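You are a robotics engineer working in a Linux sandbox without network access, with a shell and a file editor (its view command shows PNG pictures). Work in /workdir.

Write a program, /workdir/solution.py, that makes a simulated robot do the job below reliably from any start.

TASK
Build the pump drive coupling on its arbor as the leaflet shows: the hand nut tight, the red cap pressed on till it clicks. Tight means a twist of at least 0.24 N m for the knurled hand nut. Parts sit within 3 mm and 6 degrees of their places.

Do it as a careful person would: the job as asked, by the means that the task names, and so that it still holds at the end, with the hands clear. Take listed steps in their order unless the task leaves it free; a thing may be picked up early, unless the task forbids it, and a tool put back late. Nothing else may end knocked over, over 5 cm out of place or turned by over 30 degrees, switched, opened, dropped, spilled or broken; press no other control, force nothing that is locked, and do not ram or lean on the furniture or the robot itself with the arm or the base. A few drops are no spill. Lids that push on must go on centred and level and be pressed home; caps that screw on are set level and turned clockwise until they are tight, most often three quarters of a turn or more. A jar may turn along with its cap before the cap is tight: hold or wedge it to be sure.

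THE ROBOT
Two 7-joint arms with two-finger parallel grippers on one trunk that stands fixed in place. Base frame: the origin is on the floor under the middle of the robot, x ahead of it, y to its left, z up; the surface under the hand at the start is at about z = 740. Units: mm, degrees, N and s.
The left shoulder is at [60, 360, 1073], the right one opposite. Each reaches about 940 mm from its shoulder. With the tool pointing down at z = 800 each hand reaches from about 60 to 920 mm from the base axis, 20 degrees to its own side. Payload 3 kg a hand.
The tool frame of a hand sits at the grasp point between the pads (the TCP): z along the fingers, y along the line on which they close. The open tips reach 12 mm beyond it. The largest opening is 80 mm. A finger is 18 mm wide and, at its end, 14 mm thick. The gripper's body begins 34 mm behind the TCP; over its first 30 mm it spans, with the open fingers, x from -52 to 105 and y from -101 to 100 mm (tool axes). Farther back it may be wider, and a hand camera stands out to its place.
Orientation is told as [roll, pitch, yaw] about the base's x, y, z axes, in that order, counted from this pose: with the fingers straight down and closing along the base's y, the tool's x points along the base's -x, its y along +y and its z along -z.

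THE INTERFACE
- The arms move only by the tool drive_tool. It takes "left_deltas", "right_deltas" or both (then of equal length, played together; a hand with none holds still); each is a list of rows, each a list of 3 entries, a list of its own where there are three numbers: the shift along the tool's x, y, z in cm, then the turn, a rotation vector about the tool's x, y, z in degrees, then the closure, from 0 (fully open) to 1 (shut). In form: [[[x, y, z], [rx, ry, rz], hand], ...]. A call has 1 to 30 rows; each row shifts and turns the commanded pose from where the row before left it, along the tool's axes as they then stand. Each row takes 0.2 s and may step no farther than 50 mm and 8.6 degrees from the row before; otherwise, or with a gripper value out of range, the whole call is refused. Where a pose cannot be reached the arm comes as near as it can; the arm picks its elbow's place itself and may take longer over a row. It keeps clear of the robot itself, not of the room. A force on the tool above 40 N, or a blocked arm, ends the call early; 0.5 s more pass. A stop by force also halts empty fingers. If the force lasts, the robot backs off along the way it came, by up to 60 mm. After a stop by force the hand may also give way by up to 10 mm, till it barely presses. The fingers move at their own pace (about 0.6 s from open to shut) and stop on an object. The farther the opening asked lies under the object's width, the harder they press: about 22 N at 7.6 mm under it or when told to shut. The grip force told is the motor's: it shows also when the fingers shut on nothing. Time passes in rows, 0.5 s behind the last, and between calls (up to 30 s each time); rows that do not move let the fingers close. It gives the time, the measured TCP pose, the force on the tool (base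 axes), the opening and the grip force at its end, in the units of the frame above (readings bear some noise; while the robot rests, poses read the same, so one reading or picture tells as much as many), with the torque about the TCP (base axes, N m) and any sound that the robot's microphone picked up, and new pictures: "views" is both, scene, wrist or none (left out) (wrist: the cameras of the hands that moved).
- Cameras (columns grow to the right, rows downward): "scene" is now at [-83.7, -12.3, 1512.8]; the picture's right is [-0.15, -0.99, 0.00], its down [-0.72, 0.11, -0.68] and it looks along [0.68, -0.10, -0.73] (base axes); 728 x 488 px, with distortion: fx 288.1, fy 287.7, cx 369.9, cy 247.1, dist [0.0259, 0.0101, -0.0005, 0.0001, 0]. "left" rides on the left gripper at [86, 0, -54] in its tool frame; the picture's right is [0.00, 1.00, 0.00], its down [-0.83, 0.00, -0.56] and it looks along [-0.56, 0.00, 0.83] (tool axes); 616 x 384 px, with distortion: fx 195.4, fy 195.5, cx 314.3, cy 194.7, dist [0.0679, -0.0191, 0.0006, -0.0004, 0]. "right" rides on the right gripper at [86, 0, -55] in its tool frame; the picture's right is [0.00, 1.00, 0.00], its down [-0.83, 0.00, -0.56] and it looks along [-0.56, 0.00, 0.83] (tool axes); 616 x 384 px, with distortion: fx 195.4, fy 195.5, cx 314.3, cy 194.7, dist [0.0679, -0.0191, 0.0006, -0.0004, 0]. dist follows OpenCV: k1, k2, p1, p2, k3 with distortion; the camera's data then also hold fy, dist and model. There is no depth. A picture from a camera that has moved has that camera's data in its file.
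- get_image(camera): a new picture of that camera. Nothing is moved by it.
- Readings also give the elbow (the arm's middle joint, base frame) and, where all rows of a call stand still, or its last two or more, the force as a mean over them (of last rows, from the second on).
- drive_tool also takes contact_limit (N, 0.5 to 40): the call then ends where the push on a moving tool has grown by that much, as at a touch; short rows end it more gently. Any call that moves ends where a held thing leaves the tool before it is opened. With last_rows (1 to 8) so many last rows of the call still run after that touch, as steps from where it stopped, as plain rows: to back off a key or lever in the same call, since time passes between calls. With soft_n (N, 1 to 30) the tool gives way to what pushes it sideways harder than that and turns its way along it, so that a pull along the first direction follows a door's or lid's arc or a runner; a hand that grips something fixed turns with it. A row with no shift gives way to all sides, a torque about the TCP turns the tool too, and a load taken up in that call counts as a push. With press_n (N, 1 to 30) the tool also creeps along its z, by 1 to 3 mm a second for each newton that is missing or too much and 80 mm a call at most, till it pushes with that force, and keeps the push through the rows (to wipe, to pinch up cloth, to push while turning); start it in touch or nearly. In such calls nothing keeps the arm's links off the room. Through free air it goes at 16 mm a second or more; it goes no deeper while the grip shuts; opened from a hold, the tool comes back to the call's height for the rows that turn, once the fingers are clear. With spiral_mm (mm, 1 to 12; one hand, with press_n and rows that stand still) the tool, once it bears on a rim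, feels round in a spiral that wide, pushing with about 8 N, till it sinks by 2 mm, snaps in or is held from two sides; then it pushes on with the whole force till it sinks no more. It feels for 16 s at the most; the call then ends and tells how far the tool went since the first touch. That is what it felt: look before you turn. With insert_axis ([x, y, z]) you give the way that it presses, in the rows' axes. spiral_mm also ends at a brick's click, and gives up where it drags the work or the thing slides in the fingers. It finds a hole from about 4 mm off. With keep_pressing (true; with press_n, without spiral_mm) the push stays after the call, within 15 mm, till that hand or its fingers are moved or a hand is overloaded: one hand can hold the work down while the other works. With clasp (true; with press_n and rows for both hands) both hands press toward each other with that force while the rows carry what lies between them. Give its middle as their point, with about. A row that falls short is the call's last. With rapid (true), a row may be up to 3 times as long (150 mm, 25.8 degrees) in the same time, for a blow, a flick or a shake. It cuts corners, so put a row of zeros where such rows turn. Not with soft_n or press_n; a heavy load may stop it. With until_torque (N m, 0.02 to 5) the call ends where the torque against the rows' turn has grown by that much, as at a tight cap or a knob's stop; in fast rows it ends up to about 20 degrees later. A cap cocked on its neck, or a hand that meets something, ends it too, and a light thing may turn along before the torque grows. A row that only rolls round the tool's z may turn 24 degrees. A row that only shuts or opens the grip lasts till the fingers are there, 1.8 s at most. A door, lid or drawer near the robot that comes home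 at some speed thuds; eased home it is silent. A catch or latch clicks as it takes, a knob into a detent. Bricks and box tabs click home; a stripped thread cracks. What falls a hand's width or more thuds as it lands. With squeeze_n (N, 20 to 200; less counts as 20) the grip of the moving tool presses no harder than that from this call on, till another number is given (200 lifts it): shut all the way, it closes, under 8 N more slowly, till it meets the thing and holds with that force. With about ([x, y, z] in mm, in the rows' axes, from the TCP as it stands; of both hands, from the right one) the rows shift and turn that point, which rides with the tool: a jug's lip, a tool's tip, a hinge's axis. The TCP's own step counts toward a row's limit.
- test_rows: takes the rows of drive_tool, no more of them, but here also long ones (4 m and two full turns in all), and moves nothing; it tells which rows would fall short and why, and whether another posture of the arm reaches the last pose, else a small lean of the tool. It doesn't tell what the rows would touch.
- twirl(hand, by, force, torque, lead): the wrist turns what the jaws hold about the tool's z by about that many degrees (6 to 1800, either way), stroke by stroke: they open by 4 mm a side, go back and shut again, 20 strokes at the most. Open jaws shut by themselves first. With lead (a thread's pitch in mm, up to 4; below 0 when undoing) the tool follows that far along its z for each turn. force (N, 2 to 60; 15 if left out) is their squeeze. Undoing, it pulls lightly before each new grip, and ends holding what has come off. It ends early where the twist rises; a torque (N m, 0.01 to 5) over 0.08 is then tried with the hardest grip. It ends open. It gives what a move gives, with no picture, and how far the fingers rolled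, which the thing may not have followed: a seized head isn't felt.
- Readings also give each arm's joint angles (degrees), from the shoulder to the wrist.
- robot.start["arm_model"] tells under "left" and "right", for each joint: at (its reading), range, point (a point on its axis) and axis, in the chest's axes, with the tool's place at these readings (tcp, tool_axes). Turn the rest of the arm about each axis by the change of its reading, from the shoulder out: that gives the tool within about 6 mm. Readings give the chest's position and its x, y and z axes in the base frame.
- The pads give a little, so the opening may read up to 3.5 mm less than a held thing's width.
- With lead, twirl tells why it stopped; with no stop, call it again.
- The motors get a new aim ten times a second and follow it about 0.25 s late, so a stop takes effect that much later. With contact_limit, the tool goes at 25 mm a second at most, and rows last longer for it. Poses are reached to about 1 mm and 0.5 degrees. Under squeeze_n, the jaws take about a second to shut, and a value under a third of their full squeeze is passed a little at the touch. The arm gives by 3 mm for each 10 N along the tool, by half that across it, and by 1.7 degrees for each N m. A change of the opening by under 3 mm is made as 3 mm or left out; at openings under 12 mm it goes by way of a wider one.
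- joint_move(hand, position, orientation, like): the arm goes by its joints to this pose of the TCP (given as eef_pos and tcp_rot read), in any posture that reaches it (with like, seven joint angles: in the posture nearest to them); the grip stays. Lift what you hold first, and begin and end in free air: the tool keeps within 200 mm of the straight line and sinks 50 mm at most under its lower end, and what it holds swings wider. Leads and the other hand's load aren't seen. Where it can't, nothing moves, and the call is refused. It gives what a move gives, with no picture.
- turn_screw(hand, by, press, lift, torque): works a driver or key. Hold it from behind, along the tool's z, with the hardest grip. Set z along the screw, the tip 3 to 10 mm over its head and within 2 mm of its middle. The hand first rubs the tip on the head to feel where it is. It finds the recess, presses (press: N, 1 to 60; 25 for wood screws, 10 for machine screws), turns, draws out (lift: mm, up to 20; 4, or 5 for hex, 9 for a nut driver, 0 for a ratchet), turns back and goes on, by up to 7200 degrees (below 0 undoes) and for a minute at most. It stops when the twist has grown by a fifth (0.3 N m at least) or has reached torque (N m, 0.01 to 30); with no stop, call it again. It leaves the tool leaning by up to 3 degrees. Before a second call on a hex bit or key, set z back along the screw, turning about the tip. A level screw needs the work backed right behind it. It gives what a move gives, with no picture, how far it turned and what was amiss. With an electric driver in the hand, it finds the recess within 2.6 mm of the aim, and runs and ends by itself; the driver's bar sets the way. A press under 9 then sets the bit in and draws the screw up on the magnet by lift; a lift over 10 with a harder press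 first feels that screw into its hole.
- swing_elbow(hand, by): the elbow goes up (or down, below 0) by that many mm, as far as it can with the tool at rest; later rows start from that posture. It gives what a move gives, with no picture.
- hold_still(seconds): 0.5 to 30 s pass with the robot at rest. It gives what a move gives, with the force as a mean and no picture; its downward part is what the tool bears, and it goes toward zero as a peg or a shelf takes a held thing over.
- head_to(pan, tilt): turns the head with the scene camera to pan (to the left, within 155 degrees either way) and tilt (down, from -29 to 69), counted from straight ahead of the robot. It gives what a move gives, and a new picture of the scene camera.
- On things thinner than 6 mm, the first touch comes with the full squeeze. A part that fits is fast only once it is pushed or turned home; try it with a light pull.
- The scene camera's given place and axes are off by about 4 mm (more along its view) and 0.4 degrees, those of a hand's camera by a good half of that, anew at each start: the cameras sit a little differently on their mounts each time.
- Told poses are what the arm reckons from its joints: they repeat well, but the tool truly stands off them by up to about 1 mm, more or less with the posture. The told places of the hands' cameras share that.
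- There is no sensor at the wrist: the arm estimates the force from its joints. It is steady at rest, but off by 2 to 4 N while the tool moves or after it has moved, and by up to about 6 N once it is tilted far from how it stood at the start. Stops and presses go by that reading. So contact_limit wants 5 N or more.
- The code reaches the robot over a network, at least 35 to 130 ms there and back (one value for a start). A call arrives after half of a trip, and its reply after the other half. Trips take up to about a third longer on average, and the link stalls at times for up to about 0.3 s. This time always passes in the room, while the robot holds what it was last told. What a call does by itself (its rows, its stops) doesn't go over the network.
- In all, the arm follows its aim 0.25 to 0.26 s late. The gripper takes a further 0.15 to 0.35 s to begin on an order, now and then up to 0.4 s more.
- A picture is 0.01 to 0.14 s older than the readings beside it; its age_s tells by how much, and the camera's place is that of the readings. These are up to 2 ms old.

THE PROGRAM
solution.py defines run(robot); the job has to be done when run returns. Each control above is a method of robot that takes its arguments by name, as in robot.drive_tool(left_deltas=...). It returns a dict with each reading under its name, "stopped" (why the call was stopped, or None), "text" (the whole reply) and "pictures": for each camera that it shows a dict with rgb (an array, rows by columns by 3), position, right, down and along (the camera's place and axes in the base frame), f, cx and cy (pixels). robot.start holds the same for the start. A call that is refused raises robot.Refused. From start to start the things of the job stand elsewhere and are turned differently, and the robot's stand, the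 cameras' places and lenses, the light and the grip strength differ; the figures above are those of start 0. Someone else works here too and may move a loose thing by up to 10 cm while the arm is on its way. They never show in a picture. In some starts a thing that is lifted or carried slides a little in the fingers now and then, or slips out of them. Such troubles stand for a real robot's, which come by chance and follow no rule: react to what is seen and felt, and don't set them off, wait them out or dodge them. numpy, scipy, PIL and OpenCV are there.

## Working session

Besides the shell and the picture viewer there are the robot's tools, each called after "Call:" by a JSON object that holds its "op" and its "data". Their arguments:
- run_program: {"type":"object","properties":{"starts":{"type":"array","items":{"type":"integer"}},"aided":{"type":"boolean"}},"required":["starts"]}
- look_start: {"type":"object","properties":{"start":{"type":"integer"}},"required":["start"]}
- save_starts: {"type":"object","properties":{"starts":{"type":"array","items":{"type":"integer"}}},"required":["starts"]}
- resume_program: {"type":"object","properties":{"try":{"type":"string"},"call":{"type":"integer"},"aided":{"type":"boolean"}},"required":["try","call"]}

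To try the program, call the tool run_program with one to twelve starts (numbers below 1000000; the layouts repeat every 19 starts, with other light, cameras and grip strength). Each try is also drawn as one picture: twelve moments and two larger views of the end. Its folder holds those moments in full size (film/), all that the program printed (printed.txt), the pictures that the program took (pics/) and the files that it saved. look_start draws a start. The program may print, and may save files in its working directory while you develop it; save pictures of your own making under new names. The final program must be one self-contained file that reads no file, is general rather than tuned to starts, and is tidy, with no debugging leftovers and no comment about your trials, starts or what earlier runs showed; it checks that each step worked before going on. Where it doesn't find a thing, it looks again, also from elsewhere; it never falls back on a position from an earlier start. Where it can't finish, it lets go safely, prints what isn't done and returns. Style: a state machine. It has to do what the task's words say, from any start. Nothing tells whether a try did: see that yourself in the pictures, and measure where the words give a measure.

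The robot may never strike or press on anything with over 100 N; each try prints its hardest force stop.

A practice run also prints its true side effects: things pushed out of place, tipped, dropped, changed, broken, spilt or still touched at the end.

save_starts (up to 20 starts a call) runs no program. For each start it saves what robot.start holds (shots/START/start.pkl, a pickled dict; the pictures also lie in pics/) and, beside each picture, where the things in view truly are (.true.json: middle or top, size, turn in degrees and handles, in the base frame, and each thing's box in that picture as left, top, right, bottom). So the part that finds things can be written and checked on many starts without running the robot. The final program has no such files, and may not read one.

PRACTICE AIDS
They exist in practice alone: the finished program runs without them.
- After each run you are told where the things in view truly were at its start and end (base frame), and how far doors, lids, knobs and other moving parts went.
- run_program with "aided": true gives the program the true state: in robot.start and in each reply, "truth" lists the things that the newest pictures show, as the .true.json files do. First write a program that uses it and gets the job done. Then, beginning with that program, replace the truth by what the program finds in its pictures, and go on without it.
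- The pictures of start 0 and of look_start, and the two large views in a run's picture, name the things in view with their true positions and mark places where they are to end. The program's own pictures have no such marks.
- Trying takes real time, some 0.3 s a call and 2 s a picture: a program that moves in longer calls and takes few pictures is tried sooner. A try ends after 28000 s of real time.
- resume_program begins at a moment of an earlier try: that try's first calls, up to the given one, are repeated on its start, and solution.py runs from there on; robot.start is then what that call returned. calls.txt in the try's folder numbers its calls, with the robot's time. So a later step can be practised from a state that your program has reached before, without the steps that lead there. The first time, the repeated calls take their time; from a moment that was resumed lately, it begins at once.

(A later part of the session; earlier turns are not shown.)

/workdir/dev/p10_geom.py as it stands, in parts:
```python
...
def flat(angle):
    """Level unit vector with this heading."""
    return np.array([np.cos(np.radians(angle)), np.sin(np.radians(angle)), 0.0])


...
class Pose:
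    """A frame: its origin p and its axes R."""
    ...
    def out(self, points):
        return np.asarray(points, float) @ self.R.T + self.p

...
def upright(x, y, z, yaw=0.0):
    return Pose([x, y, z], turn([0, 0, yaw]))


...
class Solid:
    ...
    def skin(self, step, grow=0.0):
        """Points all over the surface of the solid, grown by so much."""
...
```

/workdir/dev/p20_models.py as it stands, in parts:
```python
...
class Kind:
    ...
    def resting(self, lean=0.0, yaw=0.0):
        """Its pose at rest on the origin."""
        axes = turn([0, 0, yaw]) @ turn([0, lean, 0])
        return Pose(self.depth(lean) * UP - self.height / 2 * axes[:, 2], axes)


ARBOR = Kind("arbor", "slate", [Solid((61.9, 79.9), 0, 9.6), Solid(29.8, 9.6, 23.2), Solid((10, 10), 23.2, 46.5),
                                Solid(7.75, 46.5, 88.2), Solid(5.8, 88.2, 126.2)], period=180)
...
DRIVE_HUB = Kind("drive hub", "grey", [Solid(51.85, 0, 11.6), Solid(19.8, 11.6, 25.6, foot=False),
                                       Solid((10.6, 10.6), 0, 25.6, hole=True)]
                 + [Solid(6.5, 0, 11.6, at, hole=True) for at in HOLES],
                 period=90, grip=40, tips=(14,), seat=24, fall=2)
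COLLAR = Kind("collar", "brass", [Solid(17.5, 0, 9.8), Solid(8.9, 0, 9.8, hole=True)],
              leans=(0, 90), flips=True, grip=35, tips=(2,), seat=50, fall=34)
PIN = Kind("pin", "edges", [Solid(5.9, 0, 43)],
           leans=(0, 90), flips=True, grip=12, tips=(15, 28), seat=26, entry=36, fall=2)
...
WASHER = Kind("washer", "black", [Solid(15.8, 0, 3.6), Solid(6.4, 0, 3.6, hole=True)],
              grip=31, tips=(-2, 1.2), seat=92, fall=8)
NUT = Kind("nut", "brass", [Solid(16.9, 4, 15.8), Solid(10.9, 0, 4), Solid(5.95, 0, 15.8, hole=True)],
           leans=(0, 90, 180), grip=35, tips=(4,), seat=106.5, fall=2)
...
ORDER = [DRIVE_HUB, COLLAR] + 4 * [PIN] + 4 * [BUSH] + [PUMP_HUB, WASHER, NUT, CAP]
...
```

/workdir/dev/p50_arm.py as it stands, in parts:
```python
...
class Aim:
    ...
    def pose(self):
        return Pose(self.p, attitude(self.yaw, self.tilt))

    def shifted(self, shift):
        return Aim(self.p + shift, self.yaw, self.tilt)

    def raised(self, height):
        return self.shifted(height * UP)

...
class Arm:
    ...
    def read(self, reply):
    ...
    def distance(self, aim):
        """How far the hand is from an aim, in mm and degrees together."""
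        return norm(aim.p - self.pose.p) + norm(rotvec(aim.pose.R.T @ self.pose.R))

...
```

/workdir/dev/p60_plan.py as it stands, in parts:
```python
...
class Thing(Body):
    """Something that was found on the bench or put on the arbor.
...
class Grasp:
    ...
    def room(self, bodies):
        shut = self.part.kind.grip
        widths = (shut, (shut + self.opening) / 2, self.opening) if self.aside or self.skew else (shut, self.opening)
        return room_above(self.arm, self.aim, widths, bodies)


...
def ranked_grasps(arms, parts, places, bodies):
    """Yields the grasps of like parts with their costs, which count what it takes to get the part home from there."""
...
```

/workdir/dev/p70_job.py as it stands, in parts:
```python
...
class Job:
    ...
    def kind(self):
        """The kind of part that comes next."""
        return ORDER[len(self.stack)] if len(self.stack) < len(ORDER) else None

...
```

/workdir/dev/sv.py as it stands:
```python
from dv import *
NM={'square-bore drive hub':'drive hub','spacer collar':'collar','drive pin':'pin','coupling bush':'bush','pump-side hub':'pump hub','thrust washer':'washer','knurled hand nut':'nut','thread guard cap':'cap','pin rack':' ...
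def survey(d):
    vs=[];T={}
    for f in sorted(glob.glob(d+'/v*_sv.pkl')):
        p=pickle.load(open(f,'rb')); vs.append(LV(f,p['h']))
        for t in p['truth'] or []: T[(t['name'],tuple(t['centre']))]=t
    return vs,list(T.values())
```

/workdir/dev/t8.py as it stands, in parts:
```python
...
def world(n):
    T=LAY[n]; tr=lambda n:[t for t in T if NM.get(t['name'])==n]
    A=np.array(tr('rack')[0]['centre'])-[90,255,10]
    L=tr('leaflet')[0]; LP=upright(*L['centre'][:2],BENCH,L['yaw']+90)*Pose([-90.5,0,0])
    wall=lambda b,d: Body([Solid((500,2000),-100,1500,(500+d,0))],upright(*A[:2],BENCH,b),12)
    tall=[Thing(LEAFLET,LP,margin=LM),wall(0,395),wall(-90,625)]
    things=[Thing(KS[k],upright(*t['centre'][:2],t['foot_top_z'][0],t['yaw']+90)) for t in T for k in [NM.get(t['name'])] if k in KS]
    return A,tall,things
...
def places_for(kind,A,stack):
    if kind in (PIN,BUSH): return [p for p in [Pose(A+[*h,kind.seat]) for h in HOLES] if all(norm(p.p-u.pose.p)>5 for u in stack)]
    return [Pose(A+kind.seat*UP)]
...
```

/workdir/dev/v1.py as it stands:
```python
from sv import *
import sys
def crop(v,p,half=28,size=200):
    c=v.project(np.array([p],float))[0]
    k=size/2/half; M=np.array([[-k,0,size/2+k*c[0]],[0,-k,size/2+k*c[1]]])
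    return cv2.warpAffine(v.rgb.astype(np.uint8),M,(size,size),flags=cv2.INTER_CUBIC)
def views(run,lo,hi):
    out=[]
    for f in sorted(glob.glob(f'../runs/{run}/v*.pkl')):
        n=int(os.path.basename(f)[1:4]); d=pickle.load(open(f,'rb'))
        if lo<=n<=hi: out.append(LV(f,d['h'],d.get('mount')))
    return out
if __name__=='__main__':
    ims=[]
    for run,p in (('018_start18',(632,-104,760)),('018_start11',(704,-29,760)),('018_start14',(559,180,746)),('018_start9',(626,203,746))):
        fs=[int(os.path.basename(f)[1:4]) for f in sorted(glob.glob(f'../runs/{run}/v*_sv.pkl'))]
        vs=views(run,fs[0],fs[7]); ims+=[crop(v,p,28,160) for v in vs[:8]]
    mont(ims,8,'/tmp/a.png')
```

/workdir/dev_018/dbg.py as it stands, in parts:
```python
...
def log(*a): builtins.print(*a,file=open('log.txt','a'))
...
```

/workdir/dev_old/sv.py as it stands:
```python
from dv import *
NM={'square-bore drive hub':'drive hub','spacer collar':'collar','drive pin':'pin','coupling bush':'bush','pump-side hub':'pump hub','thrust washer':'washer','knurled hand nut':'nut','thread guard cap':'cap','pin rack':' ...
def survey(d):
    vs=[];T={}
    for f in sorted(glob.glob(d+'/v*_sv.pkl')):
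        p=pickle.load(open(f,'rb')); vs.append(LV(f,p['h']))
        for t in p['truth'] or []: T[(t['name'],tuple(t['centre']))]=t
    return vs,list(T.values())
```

```bash
cd /workdir/dev; head -40 k2.py; echo ----; head -40 cs.py; echo ----; head -30 fs2.py; ls ../shots | head -30
```

```text
from k1 import *
def jac(h,q):
    m=S['arm_model'][h]; T=Pose([0,0,1073.2]); P=[];A=[]
    for a,p,at,x in zip(m['axis'],m['point'],m['at'],q):
        a=np.array(a); p=np.array(p); P.append(T.out(p)); A.append(T.R@a); R=turn(a/norm(a)*(x-at)); T=T*Pose(p-R@p,R)
    E=T*Pose(m['tcp'],np.array(m['tool_axes']).T); P=np.array(P);A=np.array(A)
    return E,np.vstack([np.cross(A,E.p-P).T/1000,A.T])
def follow(h,q,a,b,W=np.ones(7)):
    q=np.array(q,float)
    for s in np.linspace(0,1,31)[1:]:
        t=a.toward(b,s).pose
        for _ in range(2):
            E,J=jac(h,q); e=np.r_[(t.p-E.p)/1000,np.radians(rotvec(t.R@E.R.T))]
            q+=np.degrees(W*np.linalg.pinv(J*W)@e if False else W*(np.linalg.pinv(J*W)@e))
    return q
if __name__=='__main__':
  fs=sorted(glob.glob('../runs/018_start14/v*_*.pkl')); D={int(os.path.basename(f)[1:4]):pickle.load(open(f,'rb')) for f in fs}
  for a,b in [(13,15),(15,17),(17,19),(19,21),(21,23),(23,25),(87,89),(89,91),(91,93),(136,138),(213,215),(215,217),(217,219),(247,249),(251,253),(4,6),(6,8),(8,10),(29,31),(31,33)]:
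    h=D[b]['h']; la,lb=D[a]['last'],D[b]['last']
    def aim(l): 
        p=rd(l,h); y=heading(p.R[:,1])-90; return Aim(p.p,y,np.degrees(np.arctan2(-p.R[:,2]@flat(y),-p.R[2,2])))
    A,B=aim(la),aim(lb); B.yaw=A.yaw+wrap(B.yaw-A.yaw)
    q=follow(h,la[h+'_joint angles'],A,B); print(a,b,h,np.round(np.array(lb[h+'_joint angles'])-la[h+'_joint angles']),np.round(q-lb[h+'_joint angles'],1))
----
from sv import *
dirs=sorted(glob.glob('../runs/01[23]_start*'),key=lambda d:int(d.split('start')[1]))
col={'drive hub':(200,200,200),'collar':(255,255,0),'pin':(0,255,0),'bush':(255,128,0),'pump hub':(0,100,255),'washer':(255,0,255),'nut':(200,200,0),'cap':(255,0,0),'bench':(255,255,255),'plate':(0,255,255),'disc':(120,0,255),'rack':(0,128,128),'wall':(128,128,255)}
D={k:[] for k in col}
rng=np.random.default_rng(0)
for d in dirs:
    vs,T=survey(d)
    rack=[t for t in T if t['name']=='pin rack'][0]; A=np.array(rack['centre'])-[90,255,10]
    L=[t for t in T if 'leaf' in t['name']]
    print(d[-7:],A, [(np.array(l['centre'])-A,l['yaw']) for l in L], sum(t['name'] in NM for t in T))
    for v in vs:
        P=np.stack(np.meshgrid(np.arange(380,800,20.),np.arange(-480,480,20.),[740.]),-1).reshape(-1,3); P=P[v.sees(P)]
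        c=v.sample(v.smooth,v.project(P)); b=np.median(c,0)
        def add(k,P):
            P=P[v.sees(P)]
            if len(P): D[k].append(np.log((v.sample(v.smooth,v.project(P))+4)/(b+4)))
        add('bench',P[rng.choice(len(P),30)])
        add('plate',A+np.array([[45,0,10],[-45,0,10],[0,60,10],[0,-60,10]]))
        add('disc',A+np.array([[-22,0,23],[-16,16,23],[-16,-16,23]]))
        add('rack',np.array(rack['centre'])+np.array([[-12,0,10],[-12,40,10],[-12,-40,10]]))
        add('wall',A+np.array([[x,-660,0] for x in (-200,0,200)]))
        for t in T:
            k=NM.get(t['name'])
            if k in SHAPES:
                r,h={'drive hub':(46,12),'pump hub':(25,12),'collar':(13,9),'nut':(12,14),'washer':(11,3),'cap':(0,8),'pin':(0,25),'bush':(0,12)}[k]
                a=np.radians(t['yaw']+np.arange(4)*90)
                add(k,np.c_[t['centre'][0]+r*np.cos(a),t['centre'][1]+r*np.sin(a),np.full(4,t['foot_top_z'][0]+h)][:4 if r else 1])
im=np.zeros((800,1600,3),np.uint8)
for k in ['bench']+list(D):
    c=np.vstack(D[k]); u=c[:,0]-c[:,1]; w=c[:,2]-c[:,1]; l=c.max(1)*0+c[:,1]
    print(k,len(c),'R/G',np.percentile(u,[2,10,50,90,98]),'B/G',np.percentile(w,[2,10,50,90,98]),'G',np.percentile(l,[2,10,50,90,98]))
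    for a,b,g in zip(u,w,l):
        cv2.circle(im,(int(350+a*220),int(350-b*250)),1,col[k],-1); cv2.circle(im,(int(1250+(b-a)*250),int(150-g*250)),1,col[k],-1)
mont([im],1,'../pics/m.png')
vs,T=survey(dirs[15]); vs2,_=survey(dirs[4])
mont([vs[1].rgb[::-1,::-1].astype(np.uint8),vs2[5].rgb[::-1,::-1].astype(np.uint8)],2,'../pics/m2.png')
----
from fs import *
from v1 import crop
import cProfile,pstats
ims=[]
for d,k in (('../runs/018_start11',0),('../runs/018_start12',0),('../runs/018_start13',1),('../runs/018_start14',1),('../runs/018_start18',1),('../runs/018_start9',1)):
    vs,A,B,loose=load(d,rounds(d)[k]); B+=[t for t in loose if t.kind is not PIN]
    pr=cProfile.Profile(); pr.enable()
    r=stock(vs,A,B,{PIN:4},(PIN,))[0][1]; pr.disable()
    for x in r:
        c=PIN.middle(x.pose); e=min(norm(c-t.t['centre']) for t in loose if t.kind is PIN)
        print(d[-8:],np.round(c-A),lean_of(x.pose),round(x.support,2),x.count,round(e))
        if e>6 and x.support>.45:
            v=min([v for v in vs if v.sees(c[None],B)[0]] or vs,key=lambda v:norm(v.eye-c)); ims.append(over(v,[(PIN.solids,x.pose)],160,half=30,bodies=B))
pstats.Stats(pr).sort_stats('cumtime').print_stats(14)
mont(ims,8,'/tmp/a.png')
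0
1
10
11
12
13
14
15
16
17
18
2
3
4
5
6
7
8
9
```

```bash
cd /workdir/dev; cat k1.py | head -20; grep -l "ranked_grasps" *.py; cat t14.py | head -50
```

```text
from sv import *
S=pickle.load(open(glob.glob('../shots/*/start.pkl')[0],'rb'))
LAY=pickle.load(open('layouts.pkl','rb'))
def fk(h,q):
    m=S['arm_model'][h]; T=Pose([0,0,1073.2]); pts=[]
    for a,p,at,x in zip(m['axis'],m['point'],m['at'],q):
        a=np.array(a); p=np.array(p); pts.append(T.out(p)); R=turn(a/norm(a)*(x-at)); T=T*Pose(p-R@p,R)
    return np.array(pts),T*Pose(m['tcp'],np.array(m['tool_axes']).T)
if __name__=='__main__':
  for d in sorted(glob.glob('../runs/018*')):
    st=int(d.split('start')[1]); A=np.array([t for t in LAY[st%19] if t['name']=='pin rack'][0]['centre'])-[90,255,10]
    L=open(d+'/log.txt').read().split('\n'); bad=[int(l.split('[')[1].split(']')[0]) for l in L if 'leant' in l and 'stopped' in l]
    lo={'left':[1e9],'right':[1e9]}
    for f in sorted(glob.glob(d+'/v*.pkl')):
        n=int(os.path.basename(f)[1:4]); l=pickle.load(open(f,'rb'))['last']
        for h in lo:
            P,T=fk(h,l[h+'_joint angles'])
            if n-1 in bad and h=='right': print('   ',st,A[:2],n,P[2],P[3],P[4],T.p-l[h+'_eef_pos'])
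            if not bad or n<bad[0]:
                if P[2][0]<lo[h][0]: lo[h]=P[2]
p60_plan.py
p70_job.py
t12.py
t13.py
t14.py
t8.py
from t8 import *
rng=np.random.default_rng(int(sys.argv[1])); T0=time.time(); N=collections.Counter()
while time.time()-T0<float(sys.argv[2]):
    n=rng.integers(19); A,tall,things=world(n); kind=[PIN,BUSH,PIN,BUSH,CAP,NUT][rng.integers(6)]
    tall[0].margin=3
    stack=[Thing(ARBOR,Pose(A),margin=1)]
    for k in ORDER[:ORDER.index(kind)+rng.integers(ORDER.count(kind))]:
        pl=places_for(k,A,stack)[0]; stack.append(Thing(k,pl if k is not NUT else pl.raised(-10.5),margin=1))
    H=[t for t in things if t.kind in (RACK,STAND)]
    if not any(t.kind is RACK for t in H): H.append(Thing(RACK,upright(*(A+[90,255,0]),0)))
    pose=kind.resting(90,rng.uniform(0,180)).shifted(A+[rng.uniform(-90,260),rng.uniform(-250,330),0])
    B=tall+stack+H; gap=min(b.distance(pose.out(kind.solids[0].skin(3))).min() for b in B)
    if gap<0 or gap>50: continue
    part=Thing(kind,pose); t0=time.time()
    c,g=next(ranked_grasps(arms,[part],places_for(kind,A,stack),B+[part]),(np.inf,None))
    near=min(B,key=lambda b:b.distance(pose.out(kind.solids[0].skin(3))).min())
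    r='NONE' if not g else 'skew' if g.skew else 'ok'; N[r]+=1
    if r!='ok': print(n,kind.name,np.round(part.centre-A),round(wrap(heading(pose.R[:,2]),180)),getattr(near,'kind',None) and near.kind.name,f'gap {gap:.0f}',(f"{g.arm.name[0]}{g.tilt} y{g.yaw:.0f} sk{g.skew} a{g.aside} c{c:.0f} r{g.room(B):.1f}" if g else 'NONE'),f'{time.time()-t0:.0f}s',flush=True)
print(N)
```

```bash
cd /workdir/dev; cat t8.py | head -30; cat > t15.py <<'E'
from t8 import *
A,tall,things=world(94%19); print(A,[(t.pose.p,t.pose.yaw) for t in tall])
stack=[Thing(ARBOR,Pose(A),margin=1)]
others=[t for t in things if t.kind is not DRIVE_HUB]
for xy in ((947,262),(960,273),(975,300),(985,330)):
    part=Thing(DRIVE_HUB,upright(*xy,740,89)); B=tall+stack+others+[part]
    for c,g in itertools.islice(ranked_grasps(arms,[part],places_for(DRIVE_HUB,A,stack),B),2): print(xy,c,g.arm.name,g.yaw,g.tilt,g.room([b for b in B if b is not part]))
A,tall,things=world(91%19); print(A)
stack=[Thing(ARBOR,Pose(A),margin=1)]
for k in ORDER[:2]: stack.append(Thing(k,places_for(k,A,stack)[0],margin=1))
stack+=[Thing(PIN,upright(x,y,766),margin=1) for x,y in ((661,-141),(661,-89),(608,-141))]
part=Thing(PIN,PIN.resting(90,114).shifted([640,-73,776])); B=tall+stack+[t for t in things if t.kind not in (DRIVE_HUB,COLLAR,PIN)]+[part]
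for c,g in itertools.islice(ranked_grasps(arms,[part],places_for(PIN,A,stack),B),4): print(c,g.arm.name,g.yaw,g.tilt,g.along,g.skew,g.room([b for b in B if b is not part]))
E
python3 t15.py
```

```text
from sv import *
import time
LAY=pickle.load(open('layouts.pkl','rb'))
KS={k.name:k for k in ORDER}; KS.update(rack=RACK,stand=STAND)
class R: start=pickle.load(open(glob.glob('../shots/*/start.pkl')[0],'rb'))
arms=[Arm(R,'left'),Arm(R,'right')]
def world(n):
    T=LAY[n]; tr=lambda n:[t for t in T if NM.get(t['name'])==n]
    A=np.array(tr('rack')[0]['centre'])-[90,255,10]
    L=tr('leaflet')[0]; LP=upright(*L['centre'][:2],BENCH,L['yaw']+90)*Pose([-90.5,0,0])
    wall=lambda b,d: Body([Solid((500,2000),-100,1500,(500+d,0))],upright(*A[:2],BENCH,b),12)
    tall=[Thing(LEAFLET,LP,margin=LM),wall(0,395),wall(-90,625)]
    things=[Thing(KS[k],upright(*t['centre'][:2],t['foot_top_z'][0],t['yaw']+90)) for t in T for k in [NM.get(t['name'])] if k in KS]
    return A,tall,things
LM=8
def places_for(kind,A,stack):
    if kind in (PIN,BUSH): return [p for p in [Pose(A+[*h,kind.seat]) for h in HOLES] if all(norm(p.p-u.pose.p)>5 for u in stack)]
    return [Pose(A+kind.seat*UP)]
if __name__=='__main__':
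  for n in range(int(sys.argv[1]),int(sys.argv[2])):
    A,tall,things=world(n); t0=time.time()
    stack=[Thing(ARBOR,Pose(A),margin=1)]; out=[]
    for kind in ORDER:
        places=places_for(kind,A,stack)
        best=next(ranked_grasps(arms,[t for t in things if t.kind is kind],places,tall+stack+things),(np.inf,None))
        pl=places[0]
        if best[1] is None:
            out.append(f'{kind.name} NONE'); part=[t for t in things if t.kind is kind][0]; things.remove(part)
        else:
            g=best[1]; things.remove(g.part); B=tall+stack+things
[685. -15. 740.] [(array([850.51, -85.58, 740.  ]), 1.0), (array([685., -15., 740.]), 0.0), (array([685., -15., 740.]), -89.99999999999999)]
(947, 262) 40.887536617047815 left -190 45 14.536702541392746
(947, 262) 44.887536617047815 left -190 45 14.536702541392746
[ 635. -115.  740.]
25.45074617224368 right 114.0 45 15.049999999999999 0.0 0.9000000000000004
26.081609288982797 right 114.0 45 8.6 0.0 0.9000000000000004
29.321184367638104 right 114.0 52 8.6 0.0 0.9000000000000004
29.45074617224368 right 114.0 45 15.049999999999999 0.0 0.9000000000000004
```

```bash
cd /workdir; python3 - <<'E'
import glob,re,pickle,numpy as np,collections
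# which things were moved by someone else: a thing that stands upright on the bench 25+ mm from any start position of its kind before being touched
import os
n=0;mv=[]
for d in sorted(glob.glob('runs/0[2-4]*')):
    if not os.path.exists(d+'/log.txt'): continue
    L=open(d+'/log.txt').read().split('\n'); n+=1
    prev=''
    for i,l in enumerate(L):
        if l.startswith('STATE'):
            w=l.split()
            if w[1] in('miss','survey') and prev.split()[1] in ('approach','grip'):
                mv.append((d[5:],w[1],prev[6:],any('DROP' in x for x in L[:i])))
            prev=l
print(n)
for m in mv: print(m)
E
```

```text
103
('020_start5', 'miss', 'approach collar 96.5', False)
('026_start1', 'miss', 'grip pin 662.3', True)
('026_start1', 'miss', 'approach nut 1336.6', True)
('026_start2', 'miss', 'approach pin 517.8', True)
('026_start3', 'miss', 'grip pin 1527.4', True)
('027_start11', 'miss', 'approach drive hub 61.6', False)
('027_start14', 'survey', 'approach bush 429.4', True)
('027_start15', 'miss', 'approach drive hub 69.2', False)
('027_start15', 'miss', 'grip bush 538.3', True)
('027_start18', 'miss', 'approach bush 403.6', True)
('027_start7', 'miss', 'approach bush 465.2', True)
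('029_start10', 'miss', 'approach pin 240.4', False)
('029_start12', 'miss', 'approach drive hub 97.9', False)
('029_start12', 'miss', 'grip cap 1356.4', True)
('029_start16', 'miss', 'approach bush 94.5', False)
('029_start3', 'miss', 'approach nut 739.4', True)
('029_start8', 'miss', 'approach collar 94.2', False)
('031_start38', 'miss', 'approach drive hub 71.3', False)
('031_start40', 'miss', 'approach drive hub 60.3', False)
('031_start45', 'miss', 'approach bush 100.5', False)
('031_start46', 'miss', 'approach pin 288.8', False)
('031_start48', 'miss', 'grip pump hub 460.0', False)
('032_start41', 'miss', 'approach pin 302.9', True)
('034_start20', 'miss', 'grip pin 562.5', True)
('034_start20', 'miss', 'grip pin 631.6', True)
('034_start28', 'miss', 'approach bush 646.5', True)
('034_start30', 'miss', 'approach pin 361.6', True)
('034_start33', 'miss', 'approach pin 412.8', True)
('035_start51', 'miss', 'grip washer 520.0', False)
('035_start52', 'miss', 'approach drive hub 62.6', False)
('035_start53', 'miss', 'approach cap 677.7', True)
('035_start54', 'miss', 'approach bush 302.7', False)
('035_start55', 'miss', 'approach collar 131.0', False)
('035_start56', 'miss', 'approach bush 254.5', False)
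('035_start58', 'miss', 'approach cap 402.8', False)
('037_start70', 'miss', 'approach pin 288.9', False)
('037_start70', 'miss', 'approach bush 351.9', False)
('038_start73', 'miss', 'approach bush 311.9', False)
('038_start76', 'miss', 'approach pin 172.9', False)
('038_start77', 'miss', 'approach pin 242.4', False)
('039_start84', 'miss', 'approach nut 623.8', False)
('039_start85', 'miss', 'approach nut 637.6', False)
('040_start88', 'miss', 'approach bush 929.8', False)
('040_start89', 'miss', 'approach pin 288.0', False)
('040_start89', 'miss', 'approach pin 825.3', False)
('040_start89', 'miss', 'approach pin 907.4', False)
('041_start101', 'miss', 'approach pin 205.6', False)
('041_start102', 'miss', 'grip drive hub 100.0', False)
('041_start93', 'miss', 'approach pin 384.3', False)
('041_start94', 'miss', 'approach drive hub 57.7', False)
('041_start95', 'miss', 'approach pin 221.2', False)
('041_start96', 'miss', 'approach pin 97.5', False)
('041_start96', 'miss', 'approach bush 453.1', False)
('041_start97', 'miss', 'approach bush 400.1', False)
```

```bash
cd /workdir/dev; cat > t16.py <<'E'
from t8 import *
rng=np.random.default_rng(int(sys.argv[1])); T0=time.time(); N=collections.Counter()
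while time.time()-T0<float(sys.argv[2]):
    n=rng.integers(19); A,tall,things=world(n); k=rng.integers(len(ORDER)); kind=ORDER[k]
    tall[0].margin=3
    stack=[Thing(ARBOR,Pose(A),margin=1)]
    for kk in ORDER[:k]:
        pl=places_for(kk,A,stack)[0]; stack.append(Thing(kk,pl if kk is not NUT else pl.raised(-10.5),margin=1))
        c=[t for t in things if t.kind is kk]
        if c: things.remove(min(c,key=lambda t:t.pose.p[0]))
    c=[t for t in things if t.kind is kind]
    if not c or kind is WASHER: continue
    old=c[rng.integers(len(c))]; things.remove(old)
    part=Thing(kind,old.pose.shifted(rng.uniform(50,100)*flat(rng.uniform(0,360))))
    B=tall+stack+things; d=[b.distance(part.pose.out(kind.solids[0].skin(3))).min() for b in B]
    if min(d)<10: continue
    c,g=next(ranked_grasps(arms,[part],places_for(kind,A,stack),B+[part]),(np.inf,None))
    near=B[np.argmin(d)]
    r='NONE' if not g else 'ok'; N[r]+=1
    if r!='ok': print(n,kind.name,np.round(part.centre),np.round(part.centre-A),getattr(near,'kind',None) and near.kind.name,f'gap {min(d):.0f}',flush=True)
print(N)
E
(python3 t16.py 1 240 > /tmp/m1.txt &); python3 t16.py 2 240 > /tmp/m2.txt; sleep 30; cat /tmp/m1.txt /tmp/m2.txt
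```

```text
13 pin [977. 213. 762.] [292. 278.  22.] leaflet gap 38
13 pin [1034.  253.  762.] [349. 318.  22.] None gap 40
15 cap [875. 145. 747.] [240. 260.   7.] leaflet gap 20
18 bush [ 980. -396.  756.] [ 295. -381.   16.] None gap 88
Counter({'ok': 241, 'NONE': 4})
13 pin [970. 339. 762.] [285. 404.  22.] None gap 104
18 bush [ 974. -436.  756.] [ 289. -421.   16.] None gap 94
18 bush [ 974. -384.  756.] [ 289. -369.   16.] leaflet gap 79
18 bush [ 980. -414.  756.] [ 295. -399.   16.] None gap 88
15 bush [ 994. -325.  756.] [ 359. -210.   16.] leaflet gap 14
Counter({'ok': 235, 'NONE': 5})
```

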